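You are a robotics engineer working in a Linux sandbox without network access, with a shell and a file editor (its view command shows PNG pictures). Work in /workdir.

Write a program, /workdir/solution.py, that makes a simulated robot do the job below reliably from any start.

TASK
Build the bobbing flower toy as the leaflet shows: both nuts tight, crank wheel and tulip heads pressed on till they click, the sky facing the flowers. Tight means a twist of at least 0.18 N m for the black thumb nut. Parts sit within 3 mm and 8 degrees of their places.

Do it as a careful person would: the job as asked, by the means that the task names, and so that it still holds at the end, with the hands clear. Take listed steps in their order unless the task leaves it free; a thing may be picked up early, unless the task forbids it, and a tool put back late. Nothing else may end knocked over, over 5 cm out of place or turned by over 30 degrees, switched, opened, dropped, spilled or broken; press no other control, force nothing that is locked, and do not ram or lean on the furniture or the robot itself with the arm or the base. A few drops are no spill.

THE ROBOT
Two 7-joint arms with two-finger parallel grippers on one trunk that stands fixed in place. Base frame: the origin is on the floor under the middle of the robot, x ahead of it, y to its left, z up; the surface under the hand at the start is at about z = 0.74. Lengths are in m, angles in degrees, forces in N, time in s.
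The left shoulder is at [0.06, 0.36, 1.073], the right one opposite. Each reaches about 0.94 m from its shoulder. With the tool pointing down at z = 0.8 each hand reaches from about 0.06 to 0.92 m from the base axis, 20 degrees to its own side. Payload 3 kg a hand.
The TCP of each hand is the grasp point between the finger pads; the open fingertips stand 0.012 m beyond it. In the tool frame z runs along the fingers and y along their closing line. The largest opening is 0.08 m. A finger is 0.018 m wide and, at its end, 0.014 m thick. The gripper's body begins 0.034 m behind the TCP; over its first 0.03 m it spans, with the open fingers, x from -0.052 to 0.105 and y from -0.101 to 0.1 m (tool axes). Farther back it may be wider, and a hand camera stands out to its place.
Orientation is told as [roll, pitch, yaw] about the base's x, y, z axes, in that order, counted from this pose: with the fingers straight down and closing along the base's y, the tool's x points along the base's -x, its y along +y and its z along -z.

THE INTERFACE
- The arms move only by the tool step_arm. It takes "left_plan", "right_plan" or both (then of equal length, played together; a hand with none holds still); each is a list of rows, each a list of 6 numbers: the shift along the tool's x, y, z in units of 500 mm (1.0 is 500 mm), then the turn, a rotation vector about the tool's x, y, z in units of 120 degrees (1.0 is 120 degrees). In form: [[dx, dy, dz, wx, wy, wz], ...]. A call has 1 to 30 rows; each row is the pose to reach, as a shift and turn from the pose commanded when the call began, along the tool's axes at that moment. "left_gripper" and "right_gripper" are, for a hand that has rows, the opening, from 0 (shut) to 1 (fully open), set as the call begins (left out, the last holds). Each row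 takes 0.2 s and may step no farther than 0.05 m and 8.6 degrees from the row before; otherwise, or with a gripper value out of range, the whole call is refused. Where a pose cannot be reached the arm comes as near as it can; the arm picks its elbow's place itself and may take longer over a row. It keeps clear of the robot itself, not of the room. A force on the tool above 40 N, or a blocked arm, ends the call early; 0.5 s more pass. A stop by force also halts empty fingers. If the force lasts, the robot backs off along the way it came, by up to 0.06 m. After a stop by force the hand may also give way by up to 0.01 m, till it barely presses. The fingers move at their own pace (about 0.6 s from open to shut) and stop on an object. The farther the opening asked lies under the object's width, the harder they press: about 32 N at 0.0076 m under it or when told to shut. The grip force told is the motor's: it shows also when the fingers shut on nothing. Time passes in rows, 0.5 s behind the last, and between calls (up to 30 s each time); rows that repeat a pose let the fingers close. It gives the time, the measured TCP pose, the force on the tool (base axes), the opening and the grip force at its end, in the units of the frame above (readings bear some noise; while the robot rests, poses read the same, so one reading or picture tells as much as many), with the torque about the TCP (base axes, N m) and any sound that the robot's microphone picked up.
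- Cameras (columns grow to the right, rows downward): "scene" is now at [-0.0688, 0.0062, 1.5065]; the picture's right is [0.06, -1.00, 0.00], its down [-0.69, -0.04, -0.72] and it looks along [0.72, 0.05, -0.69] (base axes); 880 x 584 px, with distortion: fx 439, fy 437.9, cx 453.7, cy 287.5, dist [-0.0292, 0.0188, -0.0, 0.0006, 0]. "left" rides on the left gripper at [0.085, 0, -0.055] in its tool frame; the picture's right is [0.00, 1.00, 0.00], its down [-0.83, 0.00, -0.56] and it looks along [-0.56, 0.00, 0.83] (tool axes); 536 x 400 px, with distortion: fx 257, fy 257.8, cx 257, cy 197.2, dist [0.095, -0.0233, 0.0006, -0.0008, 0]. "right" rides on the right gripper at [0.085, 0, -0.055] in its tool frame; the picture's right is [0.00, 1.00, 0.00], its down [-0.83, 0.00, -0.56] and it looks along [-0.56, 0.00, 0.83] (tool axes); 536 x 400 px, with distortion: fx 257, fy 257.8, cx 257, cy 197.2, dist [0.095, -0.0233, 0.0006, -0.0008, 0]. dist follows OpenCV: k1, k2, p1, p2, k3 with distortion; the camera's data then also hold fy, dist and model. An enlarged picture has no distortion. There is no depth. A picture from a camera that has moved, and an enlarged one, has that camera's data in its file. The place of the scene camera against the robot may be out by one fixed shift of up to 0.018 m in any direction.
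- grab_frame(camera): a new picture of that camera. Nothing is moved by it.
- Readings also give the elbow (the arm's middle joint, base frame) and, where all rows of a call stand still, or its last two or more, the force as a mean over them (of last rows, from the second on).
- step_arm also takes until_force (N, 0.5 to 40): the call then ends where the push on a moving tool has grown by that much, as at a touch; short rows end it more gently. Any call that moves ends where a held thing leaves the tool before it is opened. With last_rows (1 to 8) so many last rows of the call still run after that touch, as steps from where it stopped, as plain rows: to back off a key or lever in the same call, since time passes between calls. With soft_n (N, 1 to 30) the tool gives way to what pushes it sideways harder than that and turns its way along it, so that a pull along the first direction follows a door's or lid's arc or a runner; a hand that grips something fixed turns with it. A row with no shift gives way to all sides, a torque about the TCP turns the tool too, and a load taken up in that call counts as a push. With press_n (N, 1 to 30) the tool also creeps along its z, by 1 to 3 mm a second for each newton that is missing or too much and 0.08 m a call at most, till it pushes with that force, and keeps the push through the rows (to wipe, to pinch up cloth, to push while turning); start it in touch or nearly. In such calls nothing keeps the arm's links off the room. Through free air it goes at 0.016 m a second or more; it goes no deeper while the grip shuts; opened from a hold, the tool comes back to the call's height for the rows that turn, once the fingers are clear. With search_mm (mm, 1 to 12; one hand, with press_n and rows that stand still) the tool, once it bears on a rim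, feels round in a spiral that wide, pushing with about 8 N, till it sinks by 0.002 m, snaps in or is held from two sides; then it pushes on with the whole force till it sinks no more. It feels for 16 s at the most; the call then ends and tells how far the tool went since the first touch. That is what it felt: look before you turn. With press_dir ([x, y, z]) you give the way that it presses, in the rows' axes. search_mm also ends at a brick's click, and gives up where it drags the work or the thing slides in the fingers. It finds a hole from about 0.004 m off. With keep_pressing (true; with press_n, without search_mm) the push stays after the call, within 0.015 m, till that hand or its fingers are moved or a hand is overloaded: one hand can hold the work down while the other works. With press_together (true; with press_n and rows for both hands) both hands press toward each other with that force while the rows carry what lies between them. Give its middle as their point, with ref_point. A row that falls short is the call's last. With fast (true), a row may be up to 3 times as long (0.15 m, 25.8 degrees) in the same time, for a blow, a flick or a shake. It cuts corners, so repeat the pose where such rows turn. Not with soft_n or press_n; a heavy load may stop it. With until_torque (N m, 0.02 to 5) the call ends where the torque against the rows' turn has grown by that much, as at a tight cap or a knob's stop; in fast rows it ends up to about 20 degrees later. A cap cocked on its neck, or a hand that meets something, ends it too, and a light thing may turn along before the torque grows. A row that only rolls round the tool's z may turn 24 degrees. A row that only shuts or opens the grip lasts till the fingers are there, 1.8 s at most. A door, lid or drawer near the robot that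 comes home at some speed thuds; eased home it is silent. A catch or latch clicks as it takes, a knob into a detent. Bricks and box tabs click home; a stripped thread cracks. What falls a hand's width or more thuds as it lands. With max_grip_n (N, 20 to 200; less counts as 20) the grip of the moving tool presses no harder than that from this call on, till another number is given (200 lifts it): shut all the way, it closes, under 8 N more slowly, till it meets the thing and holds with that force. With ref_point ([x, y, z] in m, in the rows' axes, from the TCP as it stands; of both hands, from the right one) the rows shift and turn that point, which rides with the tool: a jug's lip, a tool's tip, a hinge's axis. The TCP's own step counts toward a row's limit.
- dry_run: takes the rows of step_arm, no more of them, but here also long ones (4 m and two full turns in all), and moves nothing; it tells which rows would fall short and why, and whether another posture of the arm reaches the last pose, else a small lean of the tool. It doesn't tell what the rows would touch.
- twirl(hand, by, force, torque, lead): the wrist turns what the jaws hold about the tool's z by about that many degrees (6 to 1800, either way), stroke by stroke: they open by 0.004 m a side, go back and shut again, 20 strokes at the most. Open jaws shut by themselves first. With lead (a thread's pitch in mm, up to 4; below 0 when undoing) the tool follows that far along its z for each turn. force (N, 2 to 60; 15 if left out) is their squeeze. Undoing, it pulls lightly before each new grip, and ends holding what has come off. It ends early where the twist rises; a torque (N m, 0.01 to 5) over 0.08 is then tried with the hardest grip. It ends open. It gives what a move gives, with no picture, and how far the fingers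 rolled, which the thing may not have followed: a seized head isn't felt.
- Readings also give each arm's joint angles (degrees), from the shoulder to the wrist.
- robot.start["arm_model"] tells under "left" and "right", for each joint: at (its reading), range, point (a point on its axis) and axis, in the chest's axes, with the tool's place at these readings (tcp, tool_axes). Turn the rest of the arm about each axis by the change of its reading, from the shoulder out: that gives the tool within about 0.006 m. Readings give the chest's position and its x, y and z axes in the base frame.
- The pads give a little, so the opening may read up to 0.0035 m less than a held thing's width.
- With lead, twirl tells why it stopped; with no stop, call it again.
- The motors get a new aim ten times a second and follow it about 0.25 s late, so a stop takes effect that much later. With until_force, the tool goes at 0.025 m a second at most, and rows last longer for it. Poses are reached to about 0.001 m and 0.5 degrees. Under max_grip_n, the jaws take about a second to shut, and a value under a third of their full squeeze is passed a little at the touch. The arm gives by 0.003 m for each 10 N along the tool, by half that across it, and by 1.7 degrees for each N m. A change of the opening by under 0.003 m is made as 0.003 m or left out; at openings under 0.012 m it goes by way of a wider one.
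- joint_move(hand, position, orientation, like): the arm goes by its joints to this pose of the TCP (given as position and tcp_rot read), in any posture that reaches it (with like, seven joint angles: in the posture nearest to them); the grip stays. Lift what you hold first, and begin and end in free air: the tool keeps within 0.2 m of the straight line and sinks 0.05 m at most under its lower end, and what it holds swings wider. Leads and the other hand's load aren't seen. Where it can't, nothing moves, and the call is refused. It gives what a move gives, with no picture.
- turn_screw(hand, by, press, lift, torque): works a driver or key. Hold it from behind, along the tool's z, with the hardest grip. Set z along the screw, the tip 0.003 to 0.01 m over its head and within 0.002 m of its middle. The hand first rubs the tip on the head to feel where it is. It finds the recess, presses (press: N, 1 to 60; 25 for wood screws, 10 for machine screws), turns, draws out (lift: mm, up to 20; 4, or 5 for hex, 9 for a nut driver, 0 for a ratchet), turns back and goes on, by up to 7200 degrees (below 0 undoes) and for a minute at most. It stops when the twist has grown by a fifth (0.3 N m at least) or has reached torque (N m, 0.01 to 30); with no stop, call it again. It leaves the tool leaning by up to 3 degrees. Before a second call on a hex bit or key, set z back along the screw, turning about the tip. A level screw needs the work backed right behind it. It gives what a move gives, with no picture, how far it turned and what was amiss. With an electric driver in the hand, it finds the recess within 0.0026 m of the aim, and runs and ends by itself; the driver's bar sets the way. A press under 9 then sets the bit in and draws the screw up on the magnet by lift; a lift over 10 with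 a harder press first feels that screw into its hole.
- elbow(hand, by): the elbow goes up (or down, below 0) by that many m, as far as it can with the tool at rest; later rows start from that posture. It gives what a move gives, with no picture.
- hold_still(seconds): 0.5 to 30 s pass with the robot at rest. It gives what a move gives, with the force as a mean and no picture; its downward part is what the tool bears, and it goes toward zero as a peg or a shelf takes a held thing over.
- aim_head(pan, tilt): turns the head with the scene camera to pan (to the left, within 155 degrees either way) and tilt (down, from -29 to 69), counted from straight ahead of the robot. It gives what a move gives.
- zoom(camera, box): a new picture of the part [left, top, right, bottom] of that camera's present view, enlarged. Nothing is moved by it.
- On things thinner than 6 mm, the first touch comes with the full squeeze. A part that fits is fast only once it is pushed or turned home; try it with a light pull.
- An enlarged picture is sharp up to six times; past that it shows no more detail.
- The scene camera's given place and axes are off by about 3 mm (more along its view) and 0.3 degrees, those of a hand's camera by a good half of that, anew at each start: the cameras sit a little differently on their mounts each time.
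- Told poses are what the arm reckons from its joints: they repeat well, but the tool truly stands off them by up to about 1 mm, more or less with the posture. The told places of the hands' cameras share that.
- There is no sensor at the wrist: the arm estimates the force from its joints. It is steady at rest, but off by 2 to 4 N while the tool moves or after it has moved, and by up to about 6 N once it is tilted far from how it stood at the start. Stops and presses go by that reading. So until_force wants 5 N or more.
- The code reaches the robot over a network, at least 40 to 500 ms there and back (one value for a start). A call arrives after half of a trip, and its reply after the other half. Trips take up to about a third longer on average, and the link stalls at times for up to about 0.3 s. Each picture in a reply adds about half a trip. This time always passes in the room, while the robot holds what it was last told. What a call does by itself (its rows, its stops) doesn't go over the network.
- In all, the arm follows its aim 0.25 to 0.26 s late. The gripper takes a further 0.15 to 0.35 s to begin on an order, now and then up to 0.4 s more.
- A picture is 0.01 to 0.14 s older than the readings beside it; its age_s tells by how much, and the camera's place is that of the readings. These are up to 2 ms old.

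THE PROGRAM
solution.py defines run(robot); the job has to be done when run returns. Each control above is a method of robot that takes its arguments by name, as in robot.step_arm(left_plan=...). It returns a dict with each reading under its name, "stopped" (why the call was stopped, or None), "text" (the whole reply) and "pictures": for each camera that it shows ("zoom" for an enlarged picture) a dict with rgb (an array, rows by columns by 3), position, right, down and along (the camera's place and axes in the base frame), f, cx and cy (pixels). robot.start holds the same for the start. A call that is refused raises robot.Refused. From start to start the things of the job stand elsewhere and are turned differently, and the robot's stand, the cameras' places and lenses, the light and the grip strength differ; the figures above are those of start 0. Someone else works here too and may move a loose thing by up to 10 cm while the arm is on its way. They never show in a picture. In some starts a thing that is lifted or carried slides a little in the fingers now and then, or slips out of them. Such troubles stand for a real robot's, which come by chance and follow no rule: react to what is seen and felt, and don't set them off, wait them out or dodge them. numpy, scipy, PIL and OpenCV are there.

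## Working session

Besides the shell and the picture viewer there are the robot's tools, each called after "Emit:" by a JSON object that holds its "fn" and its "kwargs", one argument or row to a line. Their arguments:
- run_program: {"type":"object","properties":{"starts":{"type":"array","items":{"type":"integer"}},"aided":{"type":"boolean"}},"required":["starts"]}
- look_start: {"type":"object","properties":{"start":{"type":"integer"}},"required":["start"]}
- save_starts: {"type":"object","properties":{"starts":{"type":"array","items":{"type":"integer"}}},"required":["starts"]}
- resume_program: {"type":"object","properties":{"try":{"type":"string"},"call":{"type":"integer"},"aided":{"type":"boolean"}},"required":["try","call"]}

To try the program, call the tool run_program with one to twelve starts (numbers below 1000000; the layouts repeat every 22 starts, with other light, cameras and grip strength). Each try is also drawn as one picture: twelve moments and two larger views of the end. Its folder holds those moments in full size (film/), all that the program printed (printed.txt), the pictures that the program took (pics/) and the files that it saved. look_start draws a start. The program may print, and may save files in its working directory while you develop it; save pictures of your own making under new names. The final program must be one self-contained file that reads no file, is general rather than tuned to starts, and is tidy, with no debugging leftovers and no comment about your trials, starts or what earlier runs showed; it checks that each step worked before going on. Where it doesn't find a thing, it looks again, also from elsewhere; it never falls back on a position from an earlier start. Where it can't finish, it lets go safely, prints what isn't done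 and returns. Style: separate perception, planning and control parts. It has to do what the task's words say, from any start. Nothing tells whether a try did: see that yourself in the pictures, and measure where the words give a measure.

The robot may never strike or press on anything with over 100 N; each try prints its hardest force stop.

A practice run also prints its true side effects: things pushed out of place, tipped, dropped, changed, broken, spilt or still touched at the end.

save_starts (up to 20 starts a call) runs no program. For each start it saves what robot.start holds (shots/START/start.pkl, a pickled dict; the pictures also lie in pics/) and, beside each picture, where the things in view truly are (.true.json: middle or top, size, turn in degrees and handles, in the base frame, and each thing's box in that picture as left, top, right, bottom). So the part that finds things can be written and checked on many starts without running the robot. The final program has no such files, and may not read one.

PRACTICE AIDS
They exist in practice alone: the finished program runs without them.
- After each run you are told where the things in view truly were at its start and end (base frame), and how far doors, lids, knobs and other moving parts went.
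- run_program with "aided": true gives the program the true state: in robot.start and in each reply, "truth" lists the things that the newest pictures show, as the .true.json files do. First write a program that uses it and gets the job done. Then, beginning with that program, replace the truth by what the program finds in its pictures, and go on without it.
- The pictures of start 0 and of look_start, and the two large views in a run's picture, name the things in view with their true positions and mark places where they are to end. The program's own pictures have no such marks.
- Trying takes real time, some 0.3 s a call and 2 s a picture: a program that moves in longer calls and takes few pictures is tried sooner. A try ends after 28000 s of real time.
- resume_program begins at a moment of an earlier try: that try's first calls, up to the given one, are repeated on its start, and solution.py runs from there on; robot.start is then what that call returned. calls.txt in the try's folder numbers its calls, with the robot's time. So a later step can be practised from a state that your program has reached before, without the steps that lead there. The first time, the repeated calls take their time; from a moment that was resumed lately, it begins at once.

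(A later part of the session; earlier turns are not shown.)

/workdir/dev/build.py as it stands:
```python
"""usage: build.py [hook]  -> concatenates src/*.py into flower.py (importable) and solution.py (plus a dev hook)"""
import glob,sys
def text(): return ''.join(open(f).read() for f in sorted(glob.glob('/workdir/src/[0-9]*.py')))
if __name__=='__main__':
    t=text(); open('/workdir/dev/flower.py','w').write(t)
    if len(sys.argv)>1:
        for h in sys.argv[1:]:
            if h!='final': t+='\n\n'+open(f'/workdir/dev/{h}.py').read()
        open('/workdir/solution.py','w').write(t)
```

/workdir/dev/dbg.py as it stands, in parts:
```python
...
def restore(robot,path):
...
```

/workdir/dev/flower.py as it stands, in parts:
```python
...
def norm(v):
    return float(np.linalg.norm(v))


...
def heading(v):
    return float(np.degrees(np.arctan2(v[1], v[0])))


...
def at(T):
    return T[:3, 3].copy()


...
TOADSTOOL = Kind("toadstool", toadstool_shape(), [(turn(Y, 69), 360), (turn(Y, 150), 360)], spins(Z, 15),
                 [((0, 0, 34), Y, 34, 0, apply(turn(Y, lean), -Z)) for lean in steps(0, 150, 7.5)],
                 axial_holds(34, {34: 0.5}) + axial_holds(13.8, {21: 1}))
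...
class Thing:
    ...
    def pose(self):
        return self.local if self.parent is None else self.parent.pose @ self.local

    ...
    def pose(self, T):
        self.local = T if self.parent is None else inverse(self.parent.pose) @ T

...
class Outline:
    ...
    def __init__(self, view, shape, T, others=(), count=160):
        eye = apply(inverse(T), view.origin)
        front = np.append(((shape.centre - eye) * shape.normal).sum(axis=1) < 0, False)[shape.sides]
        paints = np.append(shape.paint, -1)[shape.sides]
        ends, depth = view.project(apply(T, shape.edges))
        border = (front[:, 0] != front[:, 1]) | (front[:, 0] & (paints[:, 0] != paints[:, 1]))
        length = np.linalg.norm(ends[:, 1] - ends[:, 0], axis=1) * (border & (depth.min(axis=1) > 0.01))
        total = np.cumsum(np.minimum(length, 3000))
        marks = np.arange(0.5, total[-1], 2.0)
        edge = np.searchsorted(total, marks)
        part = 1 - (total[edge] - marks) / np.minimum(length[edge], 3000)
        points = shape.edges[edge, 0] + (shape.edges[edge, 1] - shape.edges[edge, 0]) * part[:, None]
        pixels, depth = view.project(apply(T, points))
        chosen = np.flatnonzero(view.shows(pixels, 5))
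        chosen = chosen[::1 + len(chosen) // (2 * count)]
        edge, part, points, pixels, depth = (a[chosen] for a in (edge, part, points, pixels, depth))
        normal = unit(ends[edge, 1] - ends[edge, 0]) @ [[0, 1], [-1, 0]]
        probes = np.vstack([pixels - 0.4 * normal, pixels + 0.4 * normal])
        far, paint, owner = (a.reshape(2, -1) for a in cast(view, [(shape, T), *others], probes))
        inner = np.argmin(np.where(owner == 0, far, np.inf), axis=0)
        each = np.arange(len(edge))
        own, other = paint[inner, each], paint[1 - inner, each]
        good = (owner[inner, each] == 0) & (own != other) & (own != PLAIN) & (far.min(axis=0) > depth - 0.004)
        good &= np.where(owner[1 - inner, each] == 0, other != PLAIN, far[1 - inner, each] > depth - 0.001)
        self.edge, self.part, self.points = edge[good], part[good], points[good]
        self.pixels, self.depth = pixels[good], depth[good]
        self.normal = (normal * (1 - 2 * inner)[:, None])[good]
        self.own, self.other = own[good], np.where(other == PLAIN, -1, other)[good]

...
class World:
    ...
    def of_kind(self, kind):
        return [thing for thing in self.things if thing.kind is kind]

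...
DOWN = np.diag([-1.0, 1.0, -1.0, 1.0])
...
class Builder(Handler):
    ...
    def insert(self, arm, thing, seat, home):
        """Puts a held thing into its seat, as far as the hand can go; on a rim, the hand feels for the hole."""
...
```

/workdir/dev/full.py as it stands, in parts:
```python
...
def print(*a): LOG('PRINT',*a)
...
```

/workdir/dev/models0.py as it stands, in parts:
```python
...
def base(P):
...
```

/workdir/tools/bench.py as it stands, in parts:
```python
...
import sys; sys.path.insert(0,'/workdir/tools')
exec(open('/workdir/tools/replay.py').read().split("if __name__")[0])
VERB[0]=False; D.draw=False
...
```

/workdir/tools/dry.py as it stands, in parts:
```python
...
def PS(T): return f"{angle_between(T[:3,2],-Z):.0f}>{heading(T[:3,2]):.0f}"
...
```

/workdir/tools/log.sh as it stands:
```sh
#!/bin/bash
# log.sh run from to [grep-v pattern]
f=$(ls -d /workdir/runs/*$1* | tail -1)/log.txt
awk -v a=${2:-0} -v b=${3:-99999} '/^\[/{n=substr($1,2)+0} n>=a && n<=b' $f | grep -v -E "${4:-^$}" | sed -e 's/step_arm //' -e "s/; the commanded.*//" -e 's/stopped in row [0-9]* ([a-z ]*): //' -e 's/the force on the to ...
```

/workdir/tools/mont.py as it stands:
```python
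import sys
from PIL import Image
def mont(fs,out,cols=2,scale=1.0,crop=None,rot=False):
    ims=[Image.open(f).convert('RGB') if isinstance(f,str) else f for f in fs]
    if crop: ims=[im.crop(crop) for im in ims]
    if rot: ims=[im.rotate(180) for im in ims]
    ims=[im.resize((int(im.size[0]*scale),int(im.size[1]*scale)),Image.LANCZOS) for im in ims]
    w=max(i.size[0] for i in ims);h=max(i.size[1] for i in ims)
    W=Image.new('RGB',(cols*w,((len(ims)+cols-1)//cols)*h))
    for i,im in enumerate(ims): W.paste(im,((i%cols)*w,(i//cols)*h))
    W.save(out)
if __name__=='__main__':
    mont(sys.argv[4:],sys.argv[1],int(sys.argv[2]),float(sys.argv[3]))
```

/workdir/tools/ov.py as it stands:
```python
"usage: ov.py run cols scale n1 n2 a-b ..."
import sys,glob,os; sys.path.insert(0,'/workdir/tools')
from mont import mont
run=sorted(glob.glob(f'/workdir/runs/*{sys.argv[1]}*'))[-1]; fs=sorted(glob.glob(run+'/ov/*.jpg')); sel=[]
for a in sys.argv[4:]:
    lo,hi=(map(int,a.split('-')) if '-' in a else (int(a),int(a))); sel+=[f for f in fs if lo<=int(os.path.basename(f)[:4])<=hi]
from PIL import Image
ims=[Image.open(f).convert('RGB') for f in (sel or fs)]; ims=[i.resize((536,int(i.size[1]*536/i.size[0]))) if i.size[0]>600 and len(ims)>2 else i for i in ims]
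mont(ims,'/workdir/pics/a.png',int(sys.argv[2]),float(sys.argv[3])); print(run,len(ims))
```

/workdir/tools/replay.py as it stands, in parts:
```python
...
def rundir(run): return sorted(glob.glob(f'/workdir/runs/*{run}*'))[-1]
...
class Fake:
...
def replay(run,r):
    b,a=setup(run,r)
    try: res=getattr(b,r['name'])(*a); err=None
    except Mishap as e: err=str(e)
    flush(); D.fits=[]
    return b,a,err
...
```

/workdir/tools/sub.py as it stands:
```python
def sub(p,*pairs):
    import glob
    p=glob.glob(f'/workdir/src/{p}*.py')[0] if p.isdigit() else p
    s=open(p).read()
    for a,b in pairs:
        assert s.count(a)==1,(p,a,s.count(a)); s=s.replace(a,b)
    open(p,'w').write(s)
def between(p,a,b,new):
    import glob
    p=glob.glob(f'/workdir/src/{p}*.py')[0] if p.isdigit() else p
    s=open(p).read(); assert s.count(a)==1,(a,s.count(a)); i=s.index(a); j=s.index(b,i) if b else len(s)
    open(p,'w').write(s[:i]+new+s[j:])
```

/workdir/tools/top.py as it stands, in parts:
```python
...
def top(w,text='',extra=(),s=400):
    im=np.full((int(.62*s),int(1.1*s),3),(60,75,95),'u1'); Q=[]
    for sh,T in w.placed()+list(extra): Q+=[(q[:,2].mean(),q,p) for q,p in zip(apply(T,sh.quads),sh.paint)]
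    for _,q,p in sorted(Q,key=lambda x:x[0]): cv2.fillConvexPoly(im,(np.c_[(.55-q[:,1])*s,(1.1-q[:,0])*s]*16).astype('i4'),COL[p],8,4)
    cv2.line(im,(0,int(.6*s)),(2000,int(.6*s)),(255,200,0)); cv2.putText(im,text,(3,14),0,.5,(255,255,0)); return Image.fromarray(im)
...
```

```bash
cd /workdir; W=600 python tools/story.py 050_start17 | tail -8; W=170 tools/log.sh 050_start17 925 950 'fit|TEXT' | head -50; cat tools/top.py | head -40
```

```text
  i12 499 DROP; 522 fingers didn't close on leaf pair; 548 lay_down; 553 NOPLAN leaf pair
  i13 614 DROP
  i14 657 purple tulip GONE; 696 fingers didn't get round purple tulip; 707 purple tulip GONE x2; 775 DROP
  i15 851 DROP
  i16 906 DROP
  FAILED 945 NOPLAN toadstool x12
  FAILED 980 DROP; 1095 fence can't be found x2
  FAILED 1230 DROP; 1257 give_room; 1257 rake; 1257 NOGET sky; 1272 give_room x3; 1308 rake; 1308 NOGET sky; 1320 give_room; 1320 rake; 1320 NOGET sky; 1323 give_room; 1323 rake; 1323 NOGET sky; 1324 give_room; 1324 rake; 1324 NOGET sky; 1325 give_room; 1325 rake; 1325 NOGET sky; 1326 give_room; 1326 rake; 1326 NOGET sky; 1327 give_room; 1327 rake; 1327 NOGET sky; 1328 give_room; 1328 rake; 1328 NOGET sky; 1329 give_room; 1329 rake; 1329 NOGET sky; 1330 give_room; 1330 rake; 1330 NOGET sky
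[925] right 2 {} [ 755.7 -348.6 799.2] yaw -20 lean 13>159 F [ 0.1 -1.5 -0.2] o 56.0 
[926] right 7 {until_force: 8} [ 746.2 -345.2 756.6] yaw -20 lean 13>159 F [ 0.1 -1. -2.5] o 56.0 
[928] right 1 {right_gripper: 0.0} [ 746.2 -345.2 756.5] yaw -20 lean 13>160 F [-0.8 -1.2 -2.9] o 33.3 
[929] right 3 {} [ 746.2 -344.6 771.3] yaw -20 lean 13>160 F [ 0.9 -2.6 -3.2] o 33.3 
[929] carry
[930] right 21 {} [ 757.6 -130.9 941.9] yaw 97 lean 4>-24 F [-1.1 -1.6 -1.9] o 33.3 (J, [-3, 43, 29, 80, -26, 60, -65]) 
[931] right 15 {} [ 762. -12.1 1024.9] yaw 163 lean 13>-20 F [-0.7 -0.7 -2.6] o 33.3 (J, [7, 48, 36, 63, -38, 70, -120]) 
[933] right 6 {until_force: 8} [760.9 -11.9 990.3] yaw 163 lean 12>-20 F [ 1.2 -0.8 -1.2] o 33.3 
[933] eyes_on right
[934] left 25 {left_gripper: 1.0} [ 599.8 147.5 1047.1] yaw -45 lean 18>-45 F [ 0.3 0.8 -1.4] o 79.7 (J, [-3, 0, 24, 127, 12, 37, -34]) 
[934] -> eyes_on [right, left] 10.0s
[934] measure right yellow tulip
[937] right 4 {until_force: 8} [760.8 -13.4 988.3] yaw 163 lean 10>-22 F [-0.4 -0.3 -1. ] o 33.3 
[937] insert right yellow tulip
[938] right 11 {until_force: 7} [760.1 -12.7 979.5] yaw 163 lean 10>-20 F [ 0. -1.5 1.7] o 33.3 
[938] click_on right yellow tulip
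[939] right 8 {press_n: 12, } [759.6 -12.6 973. ] yaw 163 lean 10>-19 F [ 0.1 -0.5 10.8] o 33.3 
[940] right 8 {press_n: 1, } [759.4 -13.2 973.2] yaw 163 lean 10>-21 F [ 0.1 -1.1 1.3] o 33.3 
[940] withdraw right long stem
[941] right 1 {right_gripper: 0.7} [759.3 -13.2 972. ] yaw 163 lean 10>-21 F [-0.1 -2. -0.8] o 56.3 
[942] right 10 {} [ 748.1 -8.5 1025.9] yaw 163 lean 10>-21 F [ 0.8 -1.9 -0.8] o 56.3 
[942] check yellow tulip
[945] left 24 {left_gripper: 1.0} [400.2 550.4 999.2] yaw -25 lean 0>-70 F [ 0.2 -0.1 -0.1] o 79.7 (J, [-29, -22, 0, 153, 0, 49, -54]) 
[945] === checkpoint i16 call 945
[945] LAB step 15 yellow tulip OK 50 calls 85 s
[945] slide base
[945] install toadstool
[945] plan toadstool
[945] -> plan NONE 4.5s
[945] rescue toadstool
[945] !! install no hand can bring the toadstool to its place as things stand
[945] PRINT Trouble: no hand can bring the toadstool to its place as things stand.
[945] recover
[945] survey
[946] right 20 {right_gripper: 1.0} [ 478.3 -426.8 1026.1] yaw 56 lean 2>-15 F [ 1.2 -1.8 -1.1] o 80.0 (J, [-33, -21, 23, 147, 10, 51, -73]) 
[947] right 10 {} [ 400.5 -550.8 1001.8] yaw 25 lean 0>-155 F [ 0. -0.9 -2. ] o 80.0 
[948] slide base
[948] install toadstool
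[948] plan toadstool
[948] -> plan NONE 2.7s
[948] rescue toadstool
[948] !! install no hand can bring the toadstool to its place as things stand
[948] PRINT Trouble: no hand can bring the toadstool to its place as things stand.
[948] recover
[948] survey
[949] slide base
[949] install toadstool
[949] plan toadstool
[949] -> plan NONE 2.5s
[949] rescue toadstool
import sys; sys.path.insert(0,'/workdir/tools')
from worlds import *
from PIL import Image
from mont import mont
COL=[(90,110,130),(190,150,90),(0,0,0),(0,130,40),(130,230,40),(0,0,255),(255,130,0),(255,0,0),(255,255,0),(160,0,220),(255,255,255),(80,200,255),(200,200,200)]
def top(w,text='',extra=(),s=400):
    im=np.full((int(.62*s),int(1.1*s),3),(60,75,95),'u1'); Q=[]
    for sh,T in w.placed()+list(extra): Q+=[(q[:,2].mean(),q,p) for q,p in zip(apply(T,sh.quads),sh.paint)]
    for _,q,p in sorted(Q,key=lambda x:x[0]): cv2.fillConvexPoly(im,(np.c_[(.55-q[:,1])*s,(1.1-q[:,0])*s]*16).astype('i4'),COL[p],8,4)
    cv2.line(im,(0,int(.6*s)),(2000,int(.6*s)),(255,200,0)); cv2.putText(im,text,(3,14),0,.5,(255,255,0)); return Image.fromarray(im)
if __name__=='__main__': mont([top(world(n),str(n),s=340) for n in range(22)],'/workdir/pics/a.png',5)
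```

```bash
cd /workdir; python dev/build.py >/dev/null; cat > /tmp/t1.py <<'EOF'
exec(open('/workdir/tools/replay.py').read().split("if __name__")[0])
exec(open('/workdir/tools/top.py').read().split("if __name__")[0].replace("from worlds import *",""))
ims=[]
for run,cp in (('050_start17','i16'),('050_start10','i13')):
    b=restore(Fake(run,0),rundir(run)+f'/cp_{cp}.pkl'); w=b.world
    print(PS(w.base.pose@DOWN), [ (r.kind.name,at(r.pose).round(3),round(heading(r.pose[:3,0]))) for r in w.racks])
    t=w.of_kind(TOADSTOOL)[0]; print(t.middle)
    ims.append(top(w,run,s=650))
mont(ims,'/workdir/pics/a.png',2)
EOF
OMP_NUM_THREADS=1 python /tmp/t1.py; cat tools/dry.py
```

```text
[753.7 -12.2 740. ] yaw -89 lean 0>-31 [('cradle', array([0.63, 0.04, 0.74]), -90), ('wall rack', array([0.61, 0.29, 0.74]), -116), ('sky rack', array([0.84, 0.37, 0.74]), -114), ('stem rack', array([ 0.85, -0.22,  0.74]), -90)]
[ 0.85 -0.15  0.78]
[730.6  96.1 740.1] yaw -90 lean 0>137 [('cradle', array([0.62, 0.05, 0.74]), -90), ('wall rack', array([0.58, 0.31, 0.74]), -80), ('sky rack', array([0.92, 0.25, 0.74]), -91), ('stem rack', array([ 0.83, -0.25,  0.74]), -88)]
[0.68 0.18 0.77]
"dry.py layouts [steps]: the planner on the true layouts, nothing moves"
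import sys,time; sys.path.insert(0,'/workdir/tools')
from worlds import *
def PS(T): return f"{angle_between(T[:3,2],-Z):.0f}>{heading(T[:3,2]):.0f}"
class FakeArm(Arm):
    pose=None; opening=.08
class Dry(Builder):
    def __init__(s,w):
        s.world=w; s.out=[]; s.failures=[]; s.misplaced=False; s.rig=s; s.arms={h:FakeArm(s,h) for h in HANDS}; s.reset()
        for r in w.racks: r.home=r.pose
    def reset(s):
        for h,a in s.arms.items(): a.pose=PARKED[h]; a.load=None
    def way(s,arm,goal,opening):
        if route(arm.side,arm.pose,goal,s.space(arm),opening,arm.load) is None: s.out.append('NOWAY')
        arm.pose=goal
    def slide(s,root,goal,holds,least=.03):
        if norm(apply(goal,root.shape.corners)-apply(root.pose,root.shape.corners))<least: return False
        d=at(goal)-at(root.pose); m=f"<{root.kind.name[:3]} {d[0]*1000:.0f},{d[1]*1000:.0f},{turn_vector(inverse(root.pose)@goal)[2]:.0f}"
        try:
            if s.on: a,b=s.grips_on(root,holds,goal); m+=a.side[0].upper()
            root.pose=goal
        except Mishap: m+=' NOGRIP'
        if s.on or root.kind is BASE: s.out.append(m+'>')
        if 'NOGRIP' in m: raise Mishap('nogrip')
        return True
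    def locate(s,root,likely=()):
        if not root.known: root.pose=root.true; root.lost=False
    def take(s,th,a):
        arm=s.arms[a.side]; s.way(arm,shift(a.back)@a.tool,a.opening)
        th.pose=a.station.pose; arm.pose=a.tool; th.attach(arm); arm.load=th; arm.load_width=a.width; arm.pose=shift(a.station.way*a.station.length)@a.tool
        s.out.append(f'take({a.cost:.0f})' if s.rescuing else '')
    def lay_down(s,arm):
        th,space=arm.load,s.space(without=[arm.load])
        chain=plan_carries(th.kind,NO_GRASPS,[[Station(th.pose)],lowering_places(th,space)],space,arm.holding)
        if not chain: s.out.append('NOLAY'); raise Mishap('nolay')
        g=chain[0][1]; s.way(arm,shift(0,0,.05)@g.tool,g.width); T=g.station.pose
        centre,heights,_,_=toppling(th.kind); ups=DIRECTIONS.data; k=DIRECTIONS.query(T[2,:3])[1]; near=DIRECTIONS.query(ups,9)[1]
        for _ in range(200): k=near[k][heights[near[k]].argmin()]
        R=turn_onto(T[:3,:3]@ups[k],Z)@T; c=apply(T,centre); R=shift(c-apply(R,centre))@R
        R=shift(0,0,TABLE-apply(R,th.shape.quads.reshape(-1,3))[:,2].min())@R
        s.out.append(f'lay(tilt {angle_between(T[:3,:3]@ups[k],Z):.0f} z{R[2,2]:.1f})'); th.attach(None,R); arm.load=None; s.reset()
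    def rake(s,th):
        push=raking(th,s.space(without=[th]))
        if not push: s.out.append('NORAKE'); raise Mishap('norake')
        side,a,b=push; th.pose=b@inverse(a)@th.pose; s.out.append(f'rake{norm(at(a)-at(b))*1000:.0f}')
    rescuing=False
    def rescue(s,th):
        def forget(): th.true=th.pose; Thing.forget(th)
        th.forget=forget; s.rescuing=True
        try: Builder.rescue(s,th)
        finally: s.rescuing=False; s.locate(th)
    def carry_all(s,th,seat,verbose):
        m=''
        for _ in range(5):
            goals=seat.stations()
            c=s.plan(th,goals)
            if c is None:
                m+='-'; s.misplaced=True
                try: s.rescue(th)
                except Mishap: return m+'FAIL',seat.pose
                try: s.make_room(th,seat)
                except Mishap: pass
                continue
            a,b=c; arm=s.arms[a.side]; s.take(th,a)
            s.way(arm,standoff(b,th,s.space(arm)),a.width)
            th.attach(None,b.station.pose); arm.load=None; arm.pose=shift(b.back)@b.tool
            if b.station not in goals or True: s.way(arm,PARKED[arm.side],.08)
            m+=a.side[0].upper()+(f'({a.cost+b.cost:.0f})' if a.cost+b.cost>2.5 else '')+(f'v{b.station.short*1000:.0f}' if b.station.short else '')
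            if verbose: print(th.kind.name,PS(a.tool),round(a.cost,1),round(float(posture(a.side,a.tool)[0]),3),PS(b.tool),round(b.cost,1),round(float(posture(a.side,b.tool)[0]),3),(at(inverse(b.station.pose)@b.tool)*1000).round().tolist())
            if th.kind is SKY: m+=f"[{(inverse(b.station.pose)@b.tool)[0,3]*1000:.0f} {posture(a.side,a.tool)[0]:.3f} {posture(a.side,b.tool)[0]:.3f}]"
            if b.station in goals: return m,shift(-seat.way*b.station.short)@b.station.pose
        return m+'FAIL',seat.pose
def dry(n,verbose=False,only=None):
    w=world(n); b=Dry(w); b.out.append(f'{n}:')
    for k,(th,seat) in enumerate(leaflet_steps(w)):
        b.on=not only or k in only; T=seat.pose
        try: b.make_room(th,seat)
        except Mishap: pass
        T=seat.pose
        if not th.known: b.out.append('?'+th.kind.name[:3])
        elif b.on:
            if k==4: b.out.append('/'.join(f"{posture(s,w.base.pose@at_mm(*st,135)@DOWN)[0]:.3f}" for s,st in zip(HANDS,STUDS)))
            t=time.time(); m,T=b.carry_all(th,seat,verbose); b.out.append(th.kind.name[:3]+':'+m+(f'[{time.time()-t:.0f}s]' if time.time()-t>25 else ''))
        th.attach(seat.host,T)
        if th.kind in STEMS: th.pose=shift(0,0,-.006)@th.pose
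    print(' '.join(x for x in b.out if x),flush=True); return w
if __name__=='__main__':
    only=eval(sys.argv[2]) if len(sys.argv)>2 else None; ns=eval(sys.argv[1])
    for n in np.ravel(ns): dry(int(n),np.ndim(ns)==0,only)
```

View /workdir/pics/a.png

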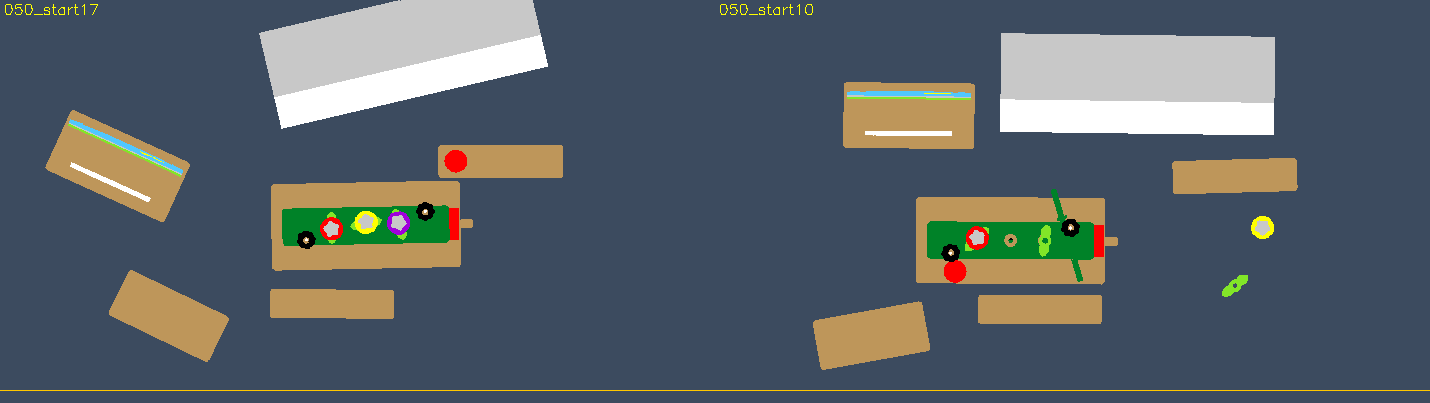

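```bash
cd /workdir; W=150 tools/log.sh 050_start10 366 432 'TEXT' | grep -E "place|fit.*\||insert|until_force: 7|press_n|!! ins|click" | head -40; python tools/ov.py 050_start10 4 0.7 372-380 396-402 
```

```text
[377] fit [376, 377] crank wheel s0.63 n365 d[ 0.2 0. -0.1 0. -0. -0. ] | grp s0.77 n145 d[-0. 0.4 0.1 -0.1 -0. 0. ] {left: [0.1, -0.3, -0.1]}
 place left [719.8 46.8 841.4] yaw -91 lean 0>-67 open 78 back [-0. 0. 55.] cost 0.0 in-part [ 0. -0. 102.] 0.4s
[384] insert right crank wheel
[385] right 16 {until_force: 7} [ 716.9 -104.1 799.4] yaw 89 lean 30>89 F [0.6 0. 0.4] o 47.9 STOP touch
[386] right 5 {press_n: 9, , search_mm: 3} [ 716.6 -100.1 800.8] yaw 89 lean 30>85 F [ 1.3 -8.9 -3.6] o 47.9 
[386] !! insert the crank wheel doesnt go in
[386] !! install the crank wheel doesnt go in
 place right [718.8 -84. 800.1] yaw 88 lean 30>89 open 70 back [ -0. -28. 47.] cost 0.2 in-part [ 9. 0. -0.] 0.4s
[401] fit [400, 401] crank wheel s0.65 n375 d[ 0.2 0. -0.1 0. -0. -0. ] | grp s0.82 n144 d[ 0.1 0.4 0.1 -0.1 0. 0.1] {left: [0.2, -0.4, -0.1]}
 place left [723.2 166.9 837.2] yaw -91 lean 0>-85 open 78 back [-0. 0. 55.] cost 0.0 in-part [-118. 0. 98.] 0.7s
[409] insert right crank wheel
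[410] right 16 {until_force: 7} [ 717.6 -102.5 799.6] yaw 88 lean 30>90 F [ 1. 0. -0.6] o 47.9 STOP touch
[411] right 5 {press_n: 9, , search_mm: 3} [720.4 -98.6 800.7] yaw 88 lean 30>90 F [ 0.5 -6.6 3.1] o 47.9 
[411] !! insert the crank wheel doesnt go in
[411] !! install the crank wheel doesnt go in
 place right [720.2 -83.1 799.9] yaw 89 lean 30>89 open 70 back [ -0. -28. 48.] cost 0.3 in-part [ 9. 0. -0.] 0.5s
[426] fit [425, 426] crank wheel s0.58 n376 d[ 0.2 0. -0.1 0. -0. -0. ] | grp s0.84 n140 d[-0.1 0.5 0.1 -0.1 -0. 0.1] {left: [0.3, -0.4, -0.2]}
 place left [723.1 155.3 837. ] yaw -91 lean 30>-91 open 78 back [ 0. 28. 48.] cost 0.0 in-part [-105. 0. 98.] 1.0s
/workdir/runs/050_start10 7
```

View /workdir/pics/a.png

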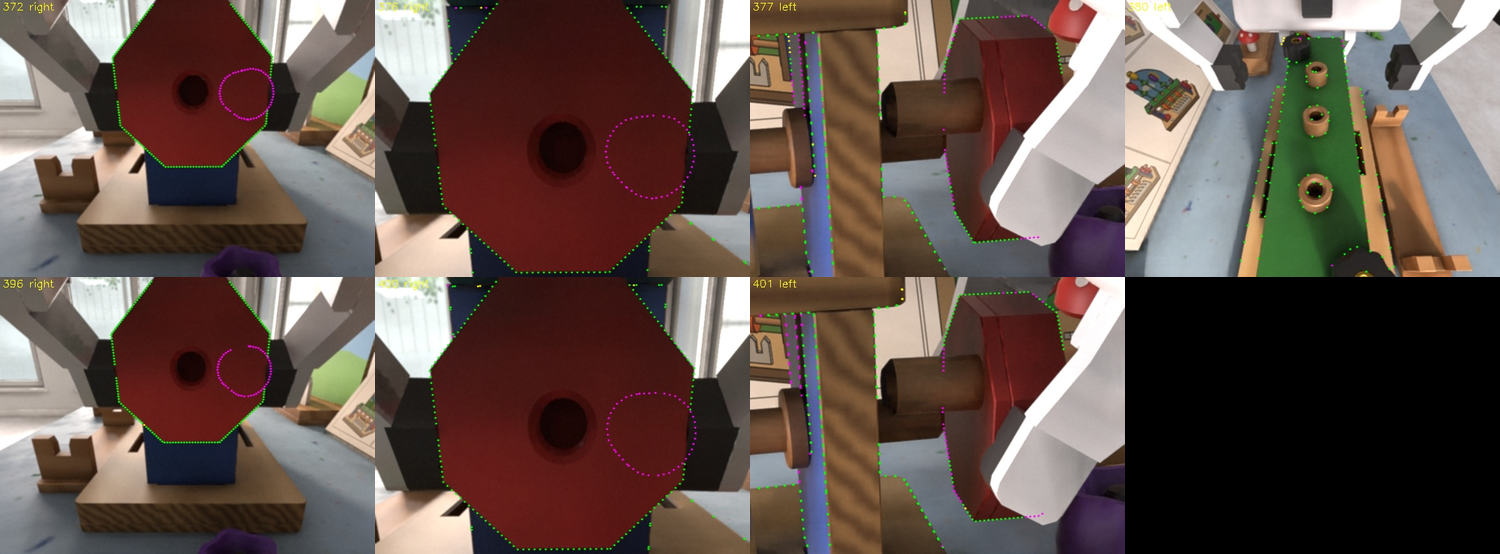

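```bash
cd /workdir; cp -r src /tmp/src_ctx_before; sed -n 1,72p src/20_shapes.py | grep -v '^$'; cat tools/bench.sh; ls tools; (OMP_NUM_THREADS=1 timeout 500 tools/bench.sh base0 | tail -8)
```

```text
# ======================================================================================================
# Shapes
# ======================================================================================================
CLOTH, WOOD, DARK, GREEN, LIME, BLUE, ORANGE, RED, YELLOW, PURPLE, WHITE, AZURE, PLAIN = range(13)
class Loft:
    """A surface spanned by rings of equally many points (mm), with one paint for each band between two rings."""
    def __init__(self, rings, paints, place=None, inlay=False):
        rings = np.asarray(rings, float) * MM
        if place is not None:
            rings = apply(place, rings)
        bands, n = len(rings) - 1, rings.shape[1]
        ahead = np.roll(rings, -1, axis=1)
        self.quads = np.stack([rings[:-1], ahead[:-1], ahead[1:], rings[1:]], axis=2).reshape(-1, 4, 3)
        self.paint = np.repeat(np.broadcast_to(paints, bands), n)
        self.inlay = inlay
        face = np.arange(bands * n).reshape(bands, n)
        rimmed = np.vstack([-np.ones((1, n), int), face, -np.ones((1, n), int)])
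        self.edges = np.vstack([np.stack([rings, ahead], axis=2).reshape(-1, 2, 3),
                                np.stack([rings[:-1], rings[1:]], axis=2).reshape(-1, 2, 3)])
        self.sides = np.vstack([np.stack([rimmed[:-1], rimmed[1:]], axis=2).reshape(-1, 2),
                                np.stack([np.roll(face, 1, axis=1), face], axis=2).reshape(-1, 2)])
    def moved(self, T):
        twin = copy.copy(self)
        twin.quads, twin.edges = apply(T, self.quads), apply(T, self.edges)
        return twin
class Shape:
    """Several lofts as one rigid thing: faces and edges to look for, boxes and points to keep clear of."""
    def __init__(self, *lofts):
        self.lofts = lofts
        firsts = np.cumsum([0] + [len(loft.quads) for loft in lofts])
        self.quads = np.vstack([loft.quads for loft in lofts])
        self.paint = np.concatenate([loft.paint for loft in lofts])
        self.inlay = np.concatenate([np.full(len(loft.quads), loft.inlay) for loft in lofts])
        across = np.cross(self.quads[:, 2] - self.quads[:, 0], self.quads[:, 3] - self.quads[:, 1])
        self.normal, self.areas = unit(across), np.linalg.norm(across, axis=1) / 2
        self.centre = self.quads.mean(axis=1)
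        self.edges = np.vstack([loft.edges for loft in lofts])
        self.sides = np.vstack([np.where(loft.sides < 0, -1, loft.sides + first)
                                for loft, first in zip(lofts, firsts)])
        solid = [loft.quads.reshape(-1, 3) for loft in lofts if not loft.inlay]
        self.boxes = np.array([[points.min(axis=0), points.max(axis=0)] for points in solid])
        self.corners = grid(*zip(self.boxes[:, 0].min(axis=0), self.boxes[:, 1].max(axis=0)))
        self.middle = self.corners.mean(axis=0)
        self.radius = norm(self.corners[0] - self.middle)
        self._cloud = None
    @property
    def cloud(self):
        """Points on the surface, about 3 mm apart."""
        if self._cloud is None:
            patches = []
            for a, b, c, d in self.quads[~self.inlay]:
                s = np.linspace(0, 1, 2 + int(max(norm(b - a), norm(c - d)) / 0.003))[:, None, None]
                t = np.linspace(0, 1, 2 + int(max(norm(d - a), norm(c - b)) / 0.003))[None, :, None]
                patches.append(((a + (b - a) * s) * (1 - t) + (d + (c - d) * s) * t).reshape(-1, 3))
            points = np.vstack(patches)
            outermost_first = points[np.argsort(-np.linalg.norm(points - self.middle, axis=1))]
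            kept = np.unique(np.round(outermost_first / 0.003).astype(int), axis=0, return_index=True)[1]
            self._cloud = outermost_first[kept]
        return self._cloud
#!/bin/bash
cd /workdir; export OMP_NUM_THREADS=1; python dev/build.py >/dev/null
python tools/bench.py /tmp/b1.txt 042_start201 & python tools/bench.py /tmp/b2.txt 042_start202 & wait; python tools/bench.py /tmp/b3.txt 042_start203
cat /tmp/b1.txt /tmp/b2.txt /tmp/b3.txt > /tmp/bench_$1.txt
python - $1 <<'PY'
import sys,numpy as np,collections
R=[l.split() for l in open(f'/tmp/bench_{sys.argv[1]}.txt')]; G=collections.defaultdict(list)
for r in R: G[r[3].split('_')[-1] if 'stem' in r[3] else r[3],r[2]].append([float(x) for x in r[4:13]])
for k,v in sorted(G.items()):
    v=np.array(v); d=np.linalg.norm(v[:,2:5],axis=1); a=np.linalg.norm(v[:,5:8],axis=1)
    print(f'{k[0]:14s}{k[1]} n{len(v):3d} sup {v[:,0].mean():.2f} min {v[:,0].min():.2f} d {d.mean():.1f} max {d.max():.1f} ang {a.mean():.1f} max {a.max():.1f} host {v[:,8].mean():.2f}')
PY
ba.py
bench.py
bench.sh
brief.sh
clicks.py
colours.py
colplot.py
cp.py
data.py
dry.py
fallen.py
grid.py
label.py
log.sh
mont.py
ov.py
replay.py
routes.py
shots.py
sky.py
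story.py
sub.py
top.py
worlds.py
red_tulip     sigh n  3 sup 0.82 min 0.80 d 0.3 max 0.3 ang 0.7 max 0.8 host 0.82
stem          meas n  9 sup 0.96 min 0.91 d 1.0 max 1.6 ang 0.9 max 1.7 host 0.88
stem          sigh n  9 sup 0.98 min 0.96 d 0.5 max 0.8 ang 0.4 max 0.8 host 0.98
toadstool     sigh n  3 sup 0.82 min 0.81 d 1.5 max 2.2 ang 18.9 max 28.5 host 0.82
wall          meas n 10 sup 0.91 min 0.86 d 0.7 max 1.1 ang 0.9 max 1.4 host 0.79
wall          sigh n  7 sup 0.89 min 0.76 d 0.6 max 1.6 ang 0.7 max 1.5 host 0.89
yellow_tulip  meas n  7 sup 0.87 min 0.83 d 0.9 max 1.4 ang 0.8 max 1.2 host 0.90
yellow_tulip  sigh n  9 sup 0.85 min 0.76 d 0.5 max 0.7 ang 0.6 max 1.2 host 0.85
```

```bash
cd /workdir; cat > /tmp/cmp.py <<'EOF'
import sys,numpy as np,collections
def load(t):
    R=[l.split() for l in open(f'/tmp/bench_{t}.txt')]; G=collections.defaultdict(list)
    for r in R: G[r[3].split('_')[-1] if 'stem' in r[3] or 'tulip' in r[3] else r[3],r[2]].append([float(x) for x in r[4:13]])
    return G
A,B=load(sys.argv[1]),load(sys.argv[2])
for k in sorted(A):
    s=f'{k[0]:12s}{k[1]} '
    for G in (A,B):
        v=np.array(G[k]); d=np.linalg.norm(v[:,2:5],axis=1); a=np.linalg.norm(v[:,5:8],axis=1)
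        s+=f'| n{len(v):3d} sup {v[:,0].mean():.2f}/{v[:,0].min():.2f} d {d.mean():.1f}/{d.max():.1f} ang {a.mean():.1f}/{a.max():.1f} host {v[:,8].mean():.2f} '
    print(s)
EOF
python - <<'EOF'
import sys; sys.path.insert(0,'/workdir/tools')
from sub import *
sub('30',("""        part = 1 - (total[edge] - marks) / np.minimum(length[edge], 3000)
""","""        part = 1 - (total[edge] - marks) / np.minimum(length[edge], 3000)
        part = part * depth[edge, 0] / (part * depth[edge, 0] + (1 - part) * depth[edge, 1])
"""))
EOF
grep -n "\.part\b\|\.edge\b" src/*.py; tools/bench.sh persp >/dev/null; python /tmp/cmp.py base0 persp; OMP_NUM_THREADS=1 python tools/replay.py 050_start16 98 107 | cut -c1-150
```

```text
src/30_vision.py:167:        self.edge, self.part, self.points = edge[good], part[good], points[good]
camshaft    meas | n  3 sup 0.85/0.74 d 0.6/0.6 ang 1.5/1.9 host 0.79 | n  3 sup 0.85/0.73 d 0.6/0.7 ang 1.4/1.9 host 0.84 
camshaft    sigh | n  3 sup 0.90/0.87 d 0.5/0.6 ang 1.0/1.9 host 0.90 | n  3 sup 0.92/0.89 d 0.5/0.6 ang 0.9/1.8 host 0.92 
crank_wheel meas | n  4 sup 0.85/0.78 d 0.4/0.6 ang 0.4/0.7 host 0.75 | n  4 sup 0.85/0.78 d 0.3/0.5 ang 0.5/0.8 host 0.71 
crank_wheel sigh | n  7 sup 0.99/0.98 d 0.4/0.8 ang 0.3/0.5 host 0.99 | n  7 sup 0.99/0.97 d 0.4/0.8 ang 0.3/0.5 host 0.99 
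deck        meas | n  3 sup 0.90/0.80 d 0.6/0.8 ang 0.5/0.6 host 0.77 | n  3 sup 0.89/0.79 d 0.6/0.8 ang 0.5/0.7 host 0.79 
deck        sigh | n  3 sup 0.85/0.74 d 0.6/0.7 ang 0.3/0.4 host 0.85 | n  3 sup 0.84/0.72 d 0.6/0.7 ang 0.3/0.4 host 0.84 
leaf_pair   meas | n 29 sup 0.89/0.78 d 0.6/1.5 ang 2.7/14.1 host 0.96 | n 29 sup 0.89/0.77 d 0.7/1.5 ang 2.7/14.1 host 0.95 
leaf_pair   sigh | n 20 sup 0.91/0.80 d 0.7/1.3 ang 2.8/9.7 host 0.91 | n 20 sup 0.91/0.78 d 0.7/1.3 ang 2.8/9.5 host 0.91 
nut         meas | n  6 sup 0.78/0.68 d 0.5/0.9 ang 0.4/0.5 host 0.92 | n  6 sup 0.77/0.67 d 0.5/0.8 ang 0.4/0.5 host 0.92 
nut         sigh | n  6 sup 0.92/0.87 d 0.5/0.8 ang 0.6/0.7 host 0.92 | n  6 sup 0.93/0.87 d 0.5/0.8 ang 0.6/0.7 host 0.93 
stem        meas | n  9 sup 0.96/0.91 d 1.0/1.6 ang 0.9/1.7 host 0.88 | n  9 sup 0.95/0.91 d 1.0/1.6 ang 0.9/1.7 host 0.88 
stem        sigh | n  9 sup 0.98/0.96 d 0.5/0.8 ang 0.4/0.8 host 0.98 | n  9 sup 0.98/0.96 d 0.5/0.8 ang 0.4/0.9 host 0.98 
toadstool   sigh | n  3 sup 0.82/0.81 d 1.5/2.2 ang 18.9/28.5 host 0.82 | n  3 sup 0.83/0.81 d 1.5/2.2 ang 18.9/28.4 host 0.83 
tulip       meas | n 13 sup 0.86/0.83 d 0.8/1.4 ang 0.8/1.2 host 0.89 | n 13 sup 0.87/0.83 d 0.8/1.3 ang 0.8/1.1 host 0.90 
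tulip       sigh | n 15 sup 0.84/0.76 d 0.5/1.1 ang 0.6/1.2 host 0.84 | n 15 sup 0.85/0.76 d 0.5/1.1 ang 0.6/1.1 host 0.85 
wall        meas | n 10 sup 0.91/0.86 d 0.7/1.1 ang 0.9/1.4 host 0.79 | n 10 sup 0.92/0.88 d 0.7/1.1 ang 0.9/1.3 host 0.80 
wall        sigh | n  7 sup 0.89/0.76 d 0.6/1.6 ang 0.7/1.5 host 0.89 | n  7 sup 0.89/0.79 d 0.6/1.6 ang 0.7/1.5 host 0.89 
## 98 sight
    fit [99] deck s0.84 n213 d[-2.  -1.3  0.5  0.1 -0.   0.6] {}
   => None
## 104 sight
    fit [105] deck s0.79 n239 d[-1.7 -1.4  0.5  0.1 -0.   0.4] {}
    fit [105] deck s0.79 n238 d[ 3.3 -1.4  0.4  0.1 -0.  -1.8] {}
   => None
## 107 sight
    fit [108] deck s0.68 n177 d[ 0.  -0.3 -0.5  0.1 -0.  -0. ] {}
    fit [108] deck s0.69 n178 d[ 5.1 -0.4 -0.5  0.1 -0.  -2.2] {}
    fit [108] deck s0.69 n177 d[-5.1 -0.4 -0.5  0.1 -0.1  2.2] {}
    fit [108] deck s0.50 n169 d[ 4.4 -8.8 -0.6  0.1  0.  -2.2] {}
   => None
```

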